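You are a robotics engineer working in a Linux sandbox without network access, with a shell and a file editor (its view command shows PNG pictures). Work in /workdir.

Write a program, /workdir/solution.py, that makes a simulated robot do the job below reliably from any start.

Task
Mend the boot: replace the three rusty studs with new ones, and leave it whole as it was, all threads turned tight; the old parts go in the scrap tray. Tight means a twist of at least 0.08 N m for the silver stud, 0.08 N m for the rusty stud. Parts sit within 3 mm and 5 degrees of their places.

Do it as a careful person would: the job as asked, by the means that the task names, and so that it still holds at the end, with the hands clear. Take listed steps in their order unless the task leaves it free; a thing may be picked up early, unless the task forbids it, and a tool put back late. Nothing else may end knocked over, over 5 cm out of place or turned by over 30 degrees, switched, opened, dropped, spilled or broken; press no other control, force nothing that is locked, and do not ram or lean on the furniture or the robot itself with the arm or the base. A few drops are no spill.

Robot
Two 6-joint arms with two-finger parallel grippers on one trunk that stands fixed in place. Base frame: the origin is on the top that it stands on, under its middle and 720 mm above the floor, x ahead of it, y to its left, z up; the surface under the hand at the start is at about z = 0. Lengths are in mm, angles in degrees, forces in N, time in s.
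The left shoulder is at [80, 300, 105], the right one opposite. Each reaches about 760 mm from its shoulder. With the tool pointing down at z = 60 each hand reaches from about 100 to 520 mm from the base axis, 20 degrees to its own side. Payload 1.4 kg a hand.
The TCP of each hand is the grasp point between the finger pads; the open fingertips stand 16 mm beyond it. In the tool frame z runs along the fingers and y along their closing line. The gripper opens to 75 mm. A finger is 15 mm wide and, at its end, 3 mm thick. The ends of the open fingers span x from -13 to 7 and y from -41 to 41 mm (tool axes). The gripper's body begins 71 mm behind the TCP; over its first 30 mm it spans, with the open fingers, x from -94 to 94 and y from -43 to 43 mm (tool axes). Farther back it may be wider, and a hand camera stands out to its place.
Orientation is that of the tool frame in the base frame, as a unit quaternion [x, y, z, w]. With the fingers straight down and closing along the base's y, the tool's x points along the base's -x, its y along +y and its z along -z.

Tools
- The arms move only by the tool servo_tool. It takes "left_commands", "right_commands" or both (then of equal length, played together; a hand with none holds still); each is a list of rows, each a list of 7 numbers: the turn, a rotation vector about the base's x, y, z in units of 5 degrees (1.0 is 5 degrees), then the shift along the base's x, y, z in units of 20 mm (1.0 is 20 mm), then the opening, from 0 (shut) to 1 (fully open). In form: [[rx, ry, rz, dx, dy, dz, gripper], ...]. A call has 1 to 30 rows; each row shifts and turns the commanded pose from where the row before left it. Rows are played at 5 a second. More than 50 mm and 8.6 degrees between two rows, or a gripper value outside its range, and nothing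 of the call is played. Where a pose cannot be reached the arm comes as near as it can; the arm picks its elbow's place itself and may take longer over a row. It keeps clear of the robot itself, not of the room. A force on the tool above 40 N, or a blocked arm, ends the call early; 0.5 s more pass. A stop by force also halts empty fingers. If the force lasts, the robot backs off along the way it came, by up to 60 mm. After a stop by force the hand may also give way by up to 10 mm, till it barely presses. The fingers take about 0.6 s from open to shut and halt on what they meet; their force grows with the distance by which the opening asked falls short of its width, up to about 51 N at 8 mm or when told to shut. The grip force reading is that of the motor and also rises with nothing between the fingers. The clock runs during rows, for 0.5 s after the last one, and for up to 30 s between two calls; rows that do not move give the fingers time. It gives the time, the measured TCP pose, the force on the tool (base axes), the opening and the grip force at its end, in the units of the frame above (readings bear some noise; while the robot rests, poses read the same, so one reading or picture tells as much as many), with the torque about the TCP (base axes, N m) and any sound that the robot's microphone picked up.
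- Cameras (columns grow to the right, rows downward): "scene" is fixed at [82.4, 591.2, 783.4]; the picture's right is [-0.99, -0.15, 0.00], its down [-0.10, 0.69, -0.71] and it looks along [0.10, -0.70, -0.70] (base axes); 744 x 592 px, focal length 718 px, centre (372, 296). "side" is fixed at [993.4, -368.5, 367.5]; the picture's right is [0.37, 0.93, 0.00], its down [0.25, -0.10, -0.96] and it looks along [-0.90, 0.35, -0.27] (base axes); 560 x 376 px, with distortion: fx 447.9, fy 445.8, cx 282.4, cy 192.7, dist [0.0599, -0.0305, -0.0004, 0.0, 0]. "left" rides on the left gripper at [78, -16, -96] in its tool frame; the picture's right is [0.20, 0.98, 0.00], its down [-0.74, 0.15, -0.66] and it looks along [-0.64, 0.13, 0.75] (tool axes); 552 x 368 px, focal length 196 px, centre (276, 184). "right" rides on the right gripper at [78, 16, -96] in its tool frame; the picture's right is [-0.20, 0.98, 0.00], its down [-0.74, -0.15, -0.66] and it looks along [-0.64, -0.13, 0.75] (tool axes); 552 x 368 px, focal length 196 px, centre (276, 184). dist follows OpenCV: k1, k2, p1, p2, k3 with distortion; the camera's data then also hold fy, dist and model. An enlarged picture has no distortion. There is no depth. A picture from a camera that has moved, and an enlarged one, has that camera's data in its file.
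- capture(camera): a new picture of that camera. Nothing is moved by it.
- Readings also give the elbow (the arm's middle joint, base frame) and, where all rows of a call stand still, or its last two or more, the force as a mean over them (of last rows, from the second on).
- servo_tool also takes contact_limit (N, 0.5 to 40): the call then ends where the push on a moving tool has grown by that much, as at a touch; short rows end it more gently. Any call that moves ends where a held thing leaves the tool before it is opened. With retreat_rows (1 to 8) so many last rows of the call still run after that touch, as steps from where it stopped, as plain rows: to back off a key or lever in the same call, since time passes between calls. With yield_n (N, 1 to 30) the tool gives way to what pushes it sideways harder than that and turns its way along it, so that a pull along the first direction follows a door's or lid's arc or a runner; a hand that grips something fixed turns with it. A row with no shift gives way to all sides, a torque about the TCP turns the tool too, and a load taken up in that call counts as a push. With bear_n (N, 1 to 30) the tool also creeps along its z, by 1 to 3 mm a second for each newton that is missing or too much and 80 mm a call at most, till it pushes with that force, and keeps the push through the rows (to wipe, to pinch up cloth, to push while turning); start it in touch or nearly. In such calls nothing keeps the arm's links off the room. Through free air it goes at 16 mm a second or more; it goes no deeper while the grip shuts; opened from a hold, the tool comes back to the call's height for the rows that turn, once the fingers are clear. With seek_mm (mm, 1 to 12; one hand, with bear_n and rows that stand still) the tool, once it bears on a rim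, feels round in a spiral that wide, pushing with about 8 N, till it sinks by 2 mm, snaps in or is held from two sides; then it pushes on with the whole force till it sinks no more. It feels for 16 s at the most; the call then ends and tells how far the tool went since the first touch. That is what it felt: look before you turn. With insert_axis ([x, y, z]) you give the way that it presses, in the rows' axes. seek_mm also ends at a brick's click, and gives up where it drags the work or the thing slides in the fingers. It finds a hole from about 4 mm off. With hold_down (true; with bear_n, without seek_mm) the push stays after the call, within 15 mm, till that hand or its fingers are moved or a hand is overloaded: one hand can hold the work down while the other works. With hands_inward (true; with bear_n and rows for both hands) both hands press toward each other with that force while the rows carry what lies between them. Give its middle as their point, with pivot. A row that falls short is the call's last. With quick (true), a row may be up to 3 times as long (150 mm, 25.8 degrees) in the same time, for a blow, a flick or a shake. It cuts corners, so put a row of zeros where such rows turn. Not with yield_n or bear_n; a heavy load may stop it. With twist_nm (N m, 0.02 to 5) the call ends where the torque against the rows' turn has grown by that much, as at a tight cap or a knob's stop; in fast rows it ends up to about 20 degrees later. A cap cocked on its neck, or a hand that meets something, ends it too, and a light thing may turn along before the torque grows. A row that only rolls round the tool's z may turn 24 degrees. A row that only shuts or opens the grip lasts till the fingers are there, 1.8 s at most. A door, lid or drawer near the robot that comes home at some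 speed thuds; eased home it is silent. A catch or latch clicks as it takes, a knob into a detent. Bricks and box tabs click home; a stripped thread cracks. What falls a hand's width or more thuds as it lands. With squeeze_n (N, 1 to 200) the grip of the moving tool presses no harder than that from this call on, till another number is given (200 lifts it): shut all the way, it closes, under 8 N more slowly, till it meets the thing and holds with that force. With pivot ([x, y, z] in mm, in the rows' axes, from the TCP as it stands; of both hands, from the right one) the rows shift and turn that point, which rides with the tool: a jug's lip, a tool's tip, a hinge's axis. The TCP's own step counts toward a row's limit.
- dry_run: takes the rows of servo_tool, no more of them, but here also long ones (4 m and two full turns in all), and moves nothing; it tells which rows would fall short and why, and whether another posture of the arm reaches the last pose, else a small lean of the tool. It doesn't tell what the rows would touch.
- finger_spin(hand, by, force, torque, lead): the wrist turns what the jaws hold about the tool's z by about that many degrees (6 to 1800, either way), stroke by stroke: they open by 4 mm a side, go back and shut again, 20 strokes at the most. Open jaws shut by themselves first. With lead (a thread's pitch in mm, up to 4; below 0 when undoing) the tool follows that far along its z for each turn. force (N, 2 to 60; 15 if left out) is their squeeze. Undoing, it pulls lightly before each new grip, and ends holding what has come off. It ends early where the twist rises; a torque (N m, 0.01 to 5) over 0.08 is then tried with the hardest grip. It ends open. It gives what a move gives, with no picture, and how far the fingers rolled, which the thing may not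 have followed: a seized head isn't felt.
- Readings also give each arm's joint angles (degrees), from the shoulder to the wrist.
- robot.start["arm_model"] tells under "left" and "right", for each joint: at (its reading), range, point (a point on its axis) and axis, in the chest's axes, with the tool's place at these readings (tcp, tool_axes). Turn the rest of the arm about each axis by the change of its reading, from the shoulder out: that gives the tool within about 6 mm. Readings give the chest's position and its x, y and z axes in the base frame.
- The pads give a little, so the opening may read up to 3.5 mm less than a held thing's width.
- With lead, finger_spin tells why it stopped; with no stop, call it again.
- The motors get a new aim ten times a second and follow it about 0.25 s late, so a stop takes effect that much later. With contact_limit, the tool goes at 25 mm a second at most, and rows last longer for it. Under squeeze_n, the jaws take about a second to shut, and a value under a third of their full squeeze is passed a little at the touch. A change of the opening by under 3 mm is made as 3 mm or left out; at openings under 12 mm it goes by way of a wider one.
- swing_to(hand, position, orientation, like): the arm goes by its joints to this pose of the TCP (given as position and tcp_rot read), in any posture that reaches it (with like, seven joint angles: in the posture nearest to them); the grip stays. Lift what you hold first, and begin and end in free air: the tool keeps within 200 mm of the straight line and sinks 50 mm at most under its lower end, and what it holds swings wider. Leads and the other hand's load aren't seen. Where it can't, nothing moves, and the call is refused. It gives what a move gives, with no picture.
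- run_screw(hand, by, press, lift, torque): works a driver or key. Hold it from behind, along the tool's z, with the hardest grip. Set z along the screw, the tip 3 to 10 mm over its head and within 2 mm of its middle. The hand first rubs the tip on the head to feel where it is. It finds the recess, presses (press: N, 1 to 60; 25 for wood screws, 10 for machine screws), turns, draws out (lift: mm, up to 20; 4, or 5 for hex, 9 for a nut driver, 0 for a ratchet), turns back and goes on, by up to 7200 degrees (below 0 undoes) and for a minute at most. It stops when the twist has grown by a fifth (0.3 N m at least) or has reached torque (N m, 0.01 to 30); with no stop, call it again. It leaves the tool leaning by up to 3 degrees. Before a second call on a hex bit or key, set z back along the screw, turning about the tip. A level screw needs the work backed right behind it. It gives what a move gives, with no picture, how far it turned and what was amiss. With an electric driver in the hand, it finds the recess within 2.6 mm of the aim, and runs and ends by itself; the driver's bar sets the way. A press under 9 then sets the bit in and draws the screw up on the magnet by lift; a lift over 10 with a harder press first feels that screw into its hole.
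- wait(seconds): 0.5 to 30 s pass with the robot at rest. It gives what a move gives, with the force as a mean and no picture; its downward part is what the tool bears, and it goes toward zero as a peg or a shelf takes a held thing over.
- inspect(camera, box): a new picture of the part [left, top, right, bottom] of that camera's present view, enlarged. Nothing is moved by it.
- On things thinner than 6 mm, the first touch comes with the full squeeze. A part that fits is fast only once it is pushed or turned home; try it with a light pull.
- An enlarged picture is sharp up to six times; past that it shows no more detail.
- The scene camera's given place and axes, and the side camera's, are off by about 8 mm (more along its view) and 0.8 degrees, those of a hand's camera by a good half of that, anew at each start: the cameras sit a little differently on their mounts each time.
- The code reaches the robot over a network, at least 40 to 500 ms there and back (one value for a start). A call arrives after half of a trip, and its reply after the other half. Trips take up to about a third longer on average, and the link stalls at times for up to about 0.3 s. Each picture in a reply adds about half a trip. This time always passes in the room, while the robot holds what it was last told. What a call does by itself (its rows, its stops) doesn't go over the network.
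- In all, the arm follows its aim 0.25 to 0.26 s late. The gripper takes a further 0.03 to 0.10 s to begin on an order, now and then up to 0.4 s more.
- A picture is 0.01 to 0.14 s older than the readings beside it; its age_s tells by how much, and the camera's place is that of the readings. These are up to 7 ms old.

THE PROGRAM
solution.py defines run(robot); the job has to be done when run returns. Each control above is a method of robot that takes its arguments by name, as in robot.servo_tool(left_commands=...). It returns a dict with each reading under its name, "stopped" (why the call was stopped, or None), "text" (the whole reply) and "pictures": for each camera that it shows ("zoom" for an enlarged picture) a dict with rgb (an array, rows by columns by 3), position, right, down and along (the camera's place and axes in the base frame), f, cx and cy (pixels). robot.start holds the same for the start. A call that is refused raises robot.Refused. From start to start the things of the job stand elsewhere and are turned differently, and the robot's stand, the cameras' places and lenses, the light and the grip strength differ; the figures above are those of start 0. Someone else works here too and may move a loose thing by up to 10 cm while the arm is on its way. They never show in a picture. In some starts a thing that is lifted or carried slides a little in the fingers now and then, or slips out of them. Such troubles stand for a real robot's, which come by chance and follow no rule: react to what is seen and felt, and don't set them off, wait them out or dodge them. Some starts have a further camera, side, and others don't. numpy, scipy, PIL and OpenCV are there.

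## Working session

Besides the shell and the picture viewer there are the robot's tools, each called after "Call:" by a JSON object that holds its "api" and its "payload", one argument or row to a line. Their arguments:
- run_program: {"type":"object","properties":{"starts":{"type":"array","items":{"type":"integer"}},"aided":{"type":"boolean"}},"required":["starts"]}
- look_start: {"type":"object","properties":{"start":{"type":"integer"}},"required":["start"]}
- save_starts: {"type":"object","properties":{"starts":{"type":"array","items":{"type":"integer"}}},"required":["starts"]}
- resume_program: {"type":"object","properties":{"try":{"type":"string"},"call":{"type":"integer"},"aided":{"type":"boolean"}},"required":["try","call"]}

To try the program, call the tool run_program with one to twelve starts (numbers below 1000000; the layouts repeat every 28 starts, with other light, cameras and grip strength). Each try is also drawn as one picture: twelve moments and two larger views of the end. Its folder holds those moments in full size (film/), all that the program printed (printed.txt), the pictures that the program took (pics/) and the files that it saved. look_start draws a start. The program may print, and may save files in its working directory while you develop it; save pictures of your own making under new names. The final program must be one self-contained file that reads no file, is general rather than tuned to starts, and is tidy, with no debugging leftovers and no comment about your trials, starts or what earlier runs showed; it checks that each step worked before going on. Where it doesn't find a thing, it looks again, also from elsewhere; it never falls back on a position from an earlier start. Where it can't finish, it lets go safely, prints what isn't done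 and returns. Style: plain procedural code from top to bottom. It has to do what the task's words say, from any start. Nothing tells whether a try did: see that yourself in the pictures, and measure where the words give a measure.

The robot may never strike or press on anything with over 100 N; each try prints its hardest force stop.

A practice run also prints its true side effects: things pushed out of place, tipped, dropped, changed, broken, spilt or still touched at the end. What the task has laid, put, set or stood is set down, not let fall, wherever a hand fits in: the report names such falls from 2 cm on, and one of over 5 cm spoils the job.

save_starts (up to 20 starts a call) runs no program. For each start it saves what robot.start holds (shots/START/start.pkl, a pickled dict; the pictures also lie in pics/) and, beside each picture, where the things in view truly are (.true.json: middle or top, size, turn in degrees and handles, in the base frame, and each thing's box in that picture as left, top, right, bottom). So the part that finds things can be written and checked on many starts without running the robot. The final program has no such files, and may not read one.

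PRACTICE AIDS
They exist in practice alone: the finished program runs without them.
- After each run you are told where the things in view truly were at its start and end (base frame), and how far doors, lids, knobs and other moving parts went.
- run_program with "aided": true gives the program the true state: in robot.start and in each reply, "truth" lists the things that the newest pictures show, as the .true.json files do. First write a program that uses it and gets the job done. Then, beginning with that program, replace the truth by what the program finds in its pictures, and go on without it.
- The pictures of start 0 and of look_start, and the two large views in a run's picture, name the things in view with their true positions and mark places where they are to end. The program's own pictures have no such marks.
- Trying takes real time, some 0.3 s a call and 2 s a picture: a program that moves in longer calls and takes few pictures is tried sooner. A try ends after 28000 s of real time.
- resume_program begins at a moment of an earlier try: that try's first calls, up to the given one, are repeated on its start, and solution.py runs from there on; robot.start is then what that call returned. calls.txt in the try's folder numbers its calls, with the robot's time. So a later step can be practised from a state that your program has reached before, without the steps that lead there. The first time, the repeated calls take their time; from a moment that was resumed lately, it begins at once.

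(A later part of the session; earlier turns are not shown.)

```bash
cd /workdir; cat src/h_carrying.py src/i_job.py
```

```text
# ---------------------------------------------------------------- carrying studs
# Only a grip aslant from the dome's side lets the hand, leaning the other way, hold a stud upright. Where there is no
# room for that grip, the stud is first taken from above and laid down where there is.

ASLANT = np.array([1.0, 0, 12.5])   # where the hexagon's middle is in a slanting grip


def finger_tips(R, width):
    """Height of the lowest fingertip over the TCP."""
    return (np.array([[x, side * (width / 2 + 3), 16] for x in (-6, 6) for side in (-1, 1)]) @ R[2]).min()


def slanting_grips(p, axis):
    rise = np.degrees(np.arcsin(np.clip(axis[2], -1, 1))) if abs(axis[2]) > 0.15 else 0.0
    turns = [((46 - slant) / 3, facing(heading(axis), rise - slant)) for slant in (46, 44, 42, 40, 38, 36.5)]
    return [(cost, p - R @ ASLANT, R, OPEN) for cost, R in turns]


def upright_grips(p, axis, floor):
    """Grips from above at every yaw; those with the dome toward the camera, upright and well open cost least."""
    options = []
    for turn in range(0, 360, 15):
        for lean, sideways in ((0, 0), (12, 0), (-12, 0), (25, 0), (-25, 0), (0, 12), (0, -12)):
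            R = spin(heading(axis) + turn) @ rot([sideways, -lean, 0]) @ DOWN
            ahead, behind = extent(axis, R[:, 1]), extent(axis, -R[:, 1])
            middle = p + axis * [1, 1, 0] + R[:, 1] * ((ahead - behind) / 2 - axis * [1, 1, 0] @ R[:, 1])
            for play in (7, 4):
                width = round(ahead + behind + 2 * play)
                depth = min(12.5, (floor + 3.5 - middle[2] - finger_tips(R, width)) / -R[2, 2])
                cost = min(3.0, abs(turn - 180) / 10, 1.5 + abs(wrap(turn)) / 10) + abs(lean) / 12 + abs(sideways) / 6 + (7 - play) * 0.7
                options.append((cost, middle - depth * R[:, 2], R, width))
    return options


def plan_grip(stud, near=None):
    """The best grip on a lying stud, if possible with the tool's axes near these; for a new stud, a slanting one where there is room."""
    p, axis = stud['p'] - stud['drift'], stud['R'][:, 2]
    floor = ground(p)
    options = upright_grips(p, axis, floor)
    if not stud['rusty']:
        options += [(cost - (11 if 'laid' in stud else 7), *rest) for cost, *rest in slanting_grips(p, axis)]
    if near is not None:
        options = [(cost + min(3.0, np.linalg.norm(rotvec(R @ near.T)) / 10), p, R, width) for cost, p, R, width in options]
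    grip = choose('right', options, floor, studs=stud['neighbours'], rise=20) or choose('right', options, floor, rise=10)
    if not grip:
        raise Trouble('there is no room to grip a stud')
    return grip[0] + stud['drift'], grip[1], grip[2]


def look_again(stud, span):
    """The stud as seen from where the hand is now. A slight change of its place is put down to the arm's errors, as drift."""
    drift = stud.get('drift', np.zeros(3))
    seen = lying_stud(stud['p'], stud['R'], span, drift)
    change = seen['p'] - stud['p']
    if not is_kind(seen, stud['rusty'], 0.26 if np.linalg.norm(change) < 6 else 0.35):
        raise Trouble('a stud is not where it was seen')
    if 'drift' in stud and np.linalg.norm(change[:2]) < 10:
        drift = drift + change
    return dict(stud, **seen, drift=np.r_[drift[:2], np.clip(seeming_height(seen['p'], seen['R'], drift), -12, 12)])


def pick_up(stud):
    """Takes a lying stud with the right hand, looking at it anew from lower and lower down."""
    p, R, width = plan_grip(stud)
    open_to('right', width)
    height = None
    for _ in range(5):
        if height is None:
            height = 40
            travel('right', p + UP * height, R)
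        stud = look_again(stud, 14 if height < 40 else 20)
        p, R, width = plan_grip(stud, R)
        p_now, R_now = tool('right')
        if np.linalg.norm((p - p_now)[:2]) > 18 or np.linalg.norm(rotvec(R @ R_now.T)) > 20:
            height = None
        elif height > 20:
            height = 20
            move('right', p + UP * height, R, speed=12)
        else:
            break
    else:
        raise Trouble('no grip on a stud could be settled on')
    p = p - UP * 0.7 * max(0.0, stud['drift'][2] - 3)       # glare makes a stud look near, and too low a grip does no harm
    open_to('right', width)
    move('right', p + 14 * UP, R, speed=10)
    settle('right', p + 14 * UP + R @ ON_HEX, R, ON_HEX, 1.3, 3)
    move('right', p, R, speed=4, free=False)
    if tool('right')[0][2] > p[2] + 2:
        move('right', p - 2 * UP, R, speed=4, free=False)
    if tool('right')[0][2] > p[2] + 5 or shut('right', 25) < 12:
        raise Trouble('the fingers did not get round a stud')
    note_held(stud['p'], stud['R'], stud['rusty'])
    move('right', tool('right')[0] + 24 * UP, R, speed=8)
    measure_held()


def lowered(place, R):
    """The tool position that has the held stud over a place, with it or the fingers on the floor there, and the stud's fall from it."""
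    middle, axes = STATE['held']
    bottom = R[2] @ middle - extent(R @ axes[:, 2], -UP)
    fall = max(0.0, bottom - finger_tips(R, 24))
    return place - R @ middle * [1, 1, 0] + UP * (fall - bottom), fall


def let_go():
    """Opens the fingers round a stud that has been set down and lifts them clear. Returns the stud's pose."""
    pose = held_pose()
    open_to('right', reading('right', 'grip_width') + 11)
    STATE['held'] = None
    p, R = tool('right')
    move('right', p + 26 * UP, R, speed=8)
    return pose


def set_down(p, R):
    """Lowers the held stud toward a tool pose until the floor stops it, and lets go. Returns the stud's pose."""
    held_pose()
    move('right', p + 8 * UP, R, speed=12)
    for height in np.arange(3, -22, -3.5):
        before = tool('right')[0][2]
        move('right', p + UP * height, R, speed=4, free=False)
        if tool('right')[0][2] > max(before - 1.2, p[2] + height + 3):
            move('right', tool('right')[0] - UP, R, free=False)
            return let_go()
    raise Trouble('the floor was not felt under a stud')


def stations(picture, spots):
    """Free places near the right arm's foot and on the rack."""
    places = [FEET['right'] + spin(yaw) @ [distance, 0, 0] for distance in (160, 180, 200, 225) for yaw in range(-60, 41, 20)]
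    places = [p for p in places if outside_box(p, BOARD, 0, BOARD_HALF) > 25 and outside_box(p, BOOT, 0, LAST_HALF) > 60]
    places += [BOARD['p'] + BOARD['R'] @ np.r_[RACK_MIDDLE + [x, 0], RACK_HEIGHT] for x in (-62, -25, 25, 62)]
    return [p for p in places if in_view(picture, p) and outside_box(p, TRAY, 0, TRAY_HALF) > 25
            and all(np.linalg.norm((p - other)[:2]) > 40 for other in spots)]


def plan_laying(places, spots):
    """The tool pose that lays the held stud level on one of the places, if possible so that it can be taken aslant."""
    axis = DOWN @ STATE['held'][1][:, 2]
    level = spin(-heading(axis)) @ turn_onto(axis, axis * [1, 1, 0] + [1e-3, 0, 0]) @ DOWN
    turns = [(cost + abs(sideways) / 10, rot([sideways, -rise, 0]) @ level)
             for cost, rise in ((0, 3), (3, 20), (9, -20), (11, -38)) for sideways in (0, 15, -15)] + [(16, spin(-heading(axis)) @ DOWN)]
    options, away = [], np.arange(84, 277, 12)
    for place in places:
        yaws = bearing('right', place) + away
        grips = [choose('right', slanting_grips(place + 8.5 * UP, spin(yaw)[:, 0]), place[2], studs=spots, rise=20) for yaw in yaws]
        merits = np.array([grip[3] if grip else -6 for grip in grips])
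        merits = np.minimum(merits, np.convolve(np.pad(merits, 1, constant_values=-6), [0.35, 0.3, 0.35], 'valid')) - abs(away - 180) / 60
        for yaw, merit in zip(yaws, merits):
            for cost, R in turns:
                p, fall = lowered(place, spin(yaw) @ R)
                options.append((cost + fall - merit, p, spin(yaw) @ R, OPEN))
    pose = choose('right', options, BOARD_HEIGHT + RACK_HEIGHT, studs=spots, rise=15)
    if not pose:
        raise Trouble('there is no room to lay a stud down')
    return pose[:2]


def lay_down():
    """Lays the held stud down near the right arm's foot, and returns it as it is seen to lie."""
    travel('right', *aloft('right', -10, 140))
    picture = survey()
    spots = floor_spots(picture)
    measure_held()
    p, R = plan_laying(stations(picture, spots), spots)
    travel('right', p + 35 * UP, R)
    p, R = set_down(p, R)
    return look_again(dict(p=p, R=R, rusty=STATE['held rusty'], laid=True, neighbours=spots), 22)


def plan_standing(k):
    """The tool's axes with which the right hand can stand its stud in a seat's hole, or None."""
    middle, axes = STATE['held']
    upright = turn_onto(DOWN @ axes[:, 2], UP) @ DOWN
    if upright[2, 2] > -0.55 or upright[2] @ middle - TIP > finger_tips(upright, 17) - 1.5:
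        return None
    turns = [spin(yaw + 90 - heading(upright[:, 1])) @ upright for yaw in range(0, 360, 8)]
    options = [(abs(wrap(heading(R[:, 1]) - 90 - bearing('right', seat(k)))) / 45, seat(k, TIP) - R @ middle, R, OPEN) for R in turns]
    pose = choose('right', options, SOLE_HEIGHT, k, rise=8)
    return pose and pose[1]


def sight_tip(clearly=True):
    """Sights the held stud and the boot under it. Returns the place of the stud's tip in tool axes."""
    close_up = measure_held()
    if clearly and not close_up:
        raise Trouble('the stud in the fingers is not seen clearly')
    sight_boot('right', close_up)
    middle, axes = STATE['held']
    return middle - TIP * axes[:, 2]


def stand_in_hole(k):
    """Sets the held stud upright in a seat's hole, and lets go once the hole is felt and seen to hold it."""
    view_boot('right', k)
    measure_held()
    R = plan_standing(k)
    if R is None:
        raise Trouble('the stud sits badly in the fingers')
    travel('right', seat(k, TIP + 28) - R @ STATE['held'][0], R)
    for height in (12, 5, 5, 5, 5):
        tip = sight_tip()
        R = turn_onto(held_pose()[1][:, 2], UP) @ tool('right')[1]
        if R[2, 2] > -0.52:
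            raise Trouble('the stud has turned in the fingers')
        move('right', seat(k, height) - R @ tip, R, speed=8)
        if height > 5:
            continue
        tip, along, ends = sight_tip(), np.cross(R[:, 1], UP), []
        settle('right', seat(k, 2.5), R, tip, 1.0, 3)
        for shift in (0, 4, -5, 5):
            move('right', seat(k, -2.5) + shift * along - R @ tip, R, speed=2.5, free=False)
            ends.append(tool('right')[0])
        move('right', (ends[-1] + ends[-2]) / 2 - 1.5 * UP, R, free=False)
        tip = sight_tip(clearly=False)
        error = tool('right')[0] + tool('right')[1] @ tip - seat(k)
        if np.linalg.norm(ends[-1] - ends[-2]) < 4 and abs(error @ R[:, 1]) < 1.2 and abs(error @ along) < 3 and error[2] < 1.5:
            STATE['seats'][k] = 'loose'
            let_go()
            return
        move('right', seat(k, 6) - R @ tip, R, speed=8)
    raise Trouble('the stud did not find its hole')


def draw_out(k):
    """Takes the stud that stands loose in a seat's hole with the right hand."""
    view_boot('right', k)
    stud = seated_stud('right', k, THREAD) or dict(flats=0.0)
    options = [(abs(wrap(yaw - stud['flats'], 60)) / 10 + lean / 20, *on_stud(k, yaw, lean, THREAD - lean / 24), OPEN)
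               for yaw in bearing('right', seat(k)) + np.arange(-40, 41, 5) for lean in range(0, 46, 5)]
    grip = choose('right', options, SOLE_HEIGHT, k, rise=10)
    if not grip:
        raise Trouble('the old stud is out of reach')
    p, R = (grip[0] - BOOT['p']) @ BOOT['R'], BOOT['R'].T @ grip[1]
    open_to('right', OPEN)
    travel('right', grip[0] + 26 * UP, grip[1])
    for height in (12, 0):
        sight_boot('right')
        move('right', BOOT['p'] + BOOT['R'] @ p + UP * height, BOOT['R'] @ R, speed=8)
    settle('right', BOOT['p'] + BOOT['R'] @ (p + R @ ON_HEX), BOOT['R'] @ R, ON_HEX, 1.3, 2)
    if shut('right', 30) < 14 or not comes_out(k):
        raise Trouble('the old stud did not come out')


def view_tray():
    """Brings the right hand high above the tray. Returns the places of the rusty studs in it."""
    for _ in range(4):
        hover('right', TRAY['p'], 15)
        picture = look('right')
        if not spot(TRAY, picture):
            find(TRAY)
        elif np.linalg.norm((TRAY['p'] - tool('right')[0])[:2]) < 50:
            places, colours, seen = top_view(picture, TRAY['p'] - UP * (TRAY_DEPTH - LYING_HEIGHT), 100, 1.0)
            rust = (is_rust(colours) & seen & (outside_box(places, TRAY, 0, TRAY_HALF) < 0)).astype(np.uint8)
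            _, _, sizes, middles = cv2.connectedComponentsWithStats(cv2.morphologyEx(rust, cv2.MORPH_OPEN, np.ones((3, 3))))
            return [places[int(y), int(x)] for (x, y), area in zip(middles[1:], sizes[1:, 4]) for _ in range(int(area / 330 + 0.7))]
    raise Trouble('the scrap tray is not where it was seen')


def put_in_tray():
    """Sets the held stud down on a free part of the tray's floor."""
    others = view_tray()
    measure_held()
    floor, yaw, options = TRAY['p'] - UP * TRAY_DEPTH, bearing('right', TRAY['p']), []
    for place in floor + grid(TRAY['R'].T[:2], [40, 20], [20, 20]):
        cost = sum(max(0.0, 45 - np.linalg.norm((place - other)[:2])) / 3 for other in others) + np.linalg.norm(place - floor) / 50
        for turn in (0, 40, -40):
            for lean in (0, 12, 25):
                p, fall = lowered(place, facing(yaw + turn, lean))
                options.append((cost + fall / 2 + (abs(turn) + 2 * lean) / 40, p, facing(yaw + turn, lean), OPEN))
    pose = choose('right', options, floor[2], studs=others)
    if not pose:
        raise Trouble('the scrap tray is out of reach')
    p, R = pose[:2]
    travel('right', p + 60 * UP, R)
    if share_of(look('right'), is_green, np.r_[(p + R @ STATE['held'][0])[:2], floor[2]], 18) < 0.7:
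        raise Trouble('the scrap tray has been moved')
    set_down(p, R)


# ---------------------------------------------------------------- the job


def get_bearings():
    """Finds the hand cameras' places, the boot, its rusty studs, the board and the tray."""
    for hand in ARM:
        if not calibrate_camera(hand):
            park(hand)
            calibrate_camera(hand)
    find(BOOT)
    shares = np.full(len(SEATS), np.nan)
    for k in (4, 3, 5, 2, 1, 0):
        if np.isnan(shares[k]):
            picture = view_boot('right', k)
            for j in range(len(SEATS)):
                if in_view(picture, seat(j, 10) + 8 * BALL).all():
                    shares[j] = share_of(picture, is_rust, seat(j, 10), 5)
    if np.isnan(shares).any() or (shares > 0.3).sum() != WORN:
        raise Trouble('the rusty studs are not seen clearly')
    STATE['seats'] = ['rusty' if share > 0.3 else 'silver' for share in shares]
    find(BOARD)
    find(TRAY)
    survey()


def take_out(k):
    """Brings the stud of a seat into the tray."""
    if STATE['seats'][k] != 'empty':
        unscrew(k)
    if STATE['seats'][k] != 'empty':
        draw_out(k)
    if holding():
        put_in_tray()


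def gather_scrap(count):
    """Sees that so many rusty studs are in the tray, and fetches any that fell on the way."""
    for _ in range(count + 1):
        if not holding():
            if len(view_tray()) >= count:
                return
            pick_up(find_loose(rusty=True))
        put_in_tray()
    raise Trouble('a rusty stud is missing from the tray')


def put_in(k):
    """Fetches a new stud and screws it tight into a seat."""
    if STATE['seats'][k] == 'empty':
        if not holding():
            pick_up(find_loose(rusty=False))
        for _ in range(4):
            held_pose()
            if plan_standing(k) is not None:
                break
            pick_up(lay_down())
        stand_in_hole(k)
    screw_in(k)


def attempt(step, *arguments, tries=5):
    """Runs a step until it works, with the hands made free in between. Tells whether it worked."""
    for _ in range(tries):
        try:
            for hand in ARM:
                if ARM[hand]['opening'] == 0 and not (hand == 'right' and holding()):
                    open_to(hand, OPEN)
            step(*arguments)
            return True
        except (Trouble, ValueError, cv2.error) as trouble:
            print(f'{step.__name__}: {trouble}')
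            STATE['failed'] += STATE.pop('chosen', [])
    return False


def free_hand():
    if holding():
        lay_down()


def clear_hands():
    for hand in ARM:
        if not ARM[hand]['parked']:
            park(hand)


def mend():
    """Does as much of the job as can be done. Returns what is left undone."""
    if not attempt(get_bearings):
        return ['the boot, the board or the tray was not found']
    worn, emptied = [k for k, state in enumerate(STATE['seats']) if state == 'rusty'], []
    for k in worn:
        if attempt(free_hand):
            attempt(take_out, k)
        if STATE['seats'][k] == 'empty':
            emptied.append(k)
            attempt(gather_scrap, len(emptied), tries=3)
    for k in emptied:
        if attempt(free_hand):
            attempt(put_in, k, tries=8)
    undone = [f'seat {k + 1} has no tight new stud' for k in worn if STATE['seats'][k] != 'silver']
    if not (attempt(free_hand) and attempt(gather_scrap, len(emptied), tries=2)):
        undone.append('a rusty stud is not in the tray')
    return undone


def run(robot):
    STATE.update({'robot': robot, 'reading': robot.start, 'seats': ['unknown'] * len(SEATS), 'spread': FIRST_SPREAD.copy(),
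                  'held': None, 'cups': [], 'failed': []})
    for hand in ARM:
        set_up_arm(hand)
    undone = mend()
    attempt(free_hand)
    attempt(clear_hands)
    print('Not done: ' + '; '.join(undone) if undone else 'The boot is mended.')
```

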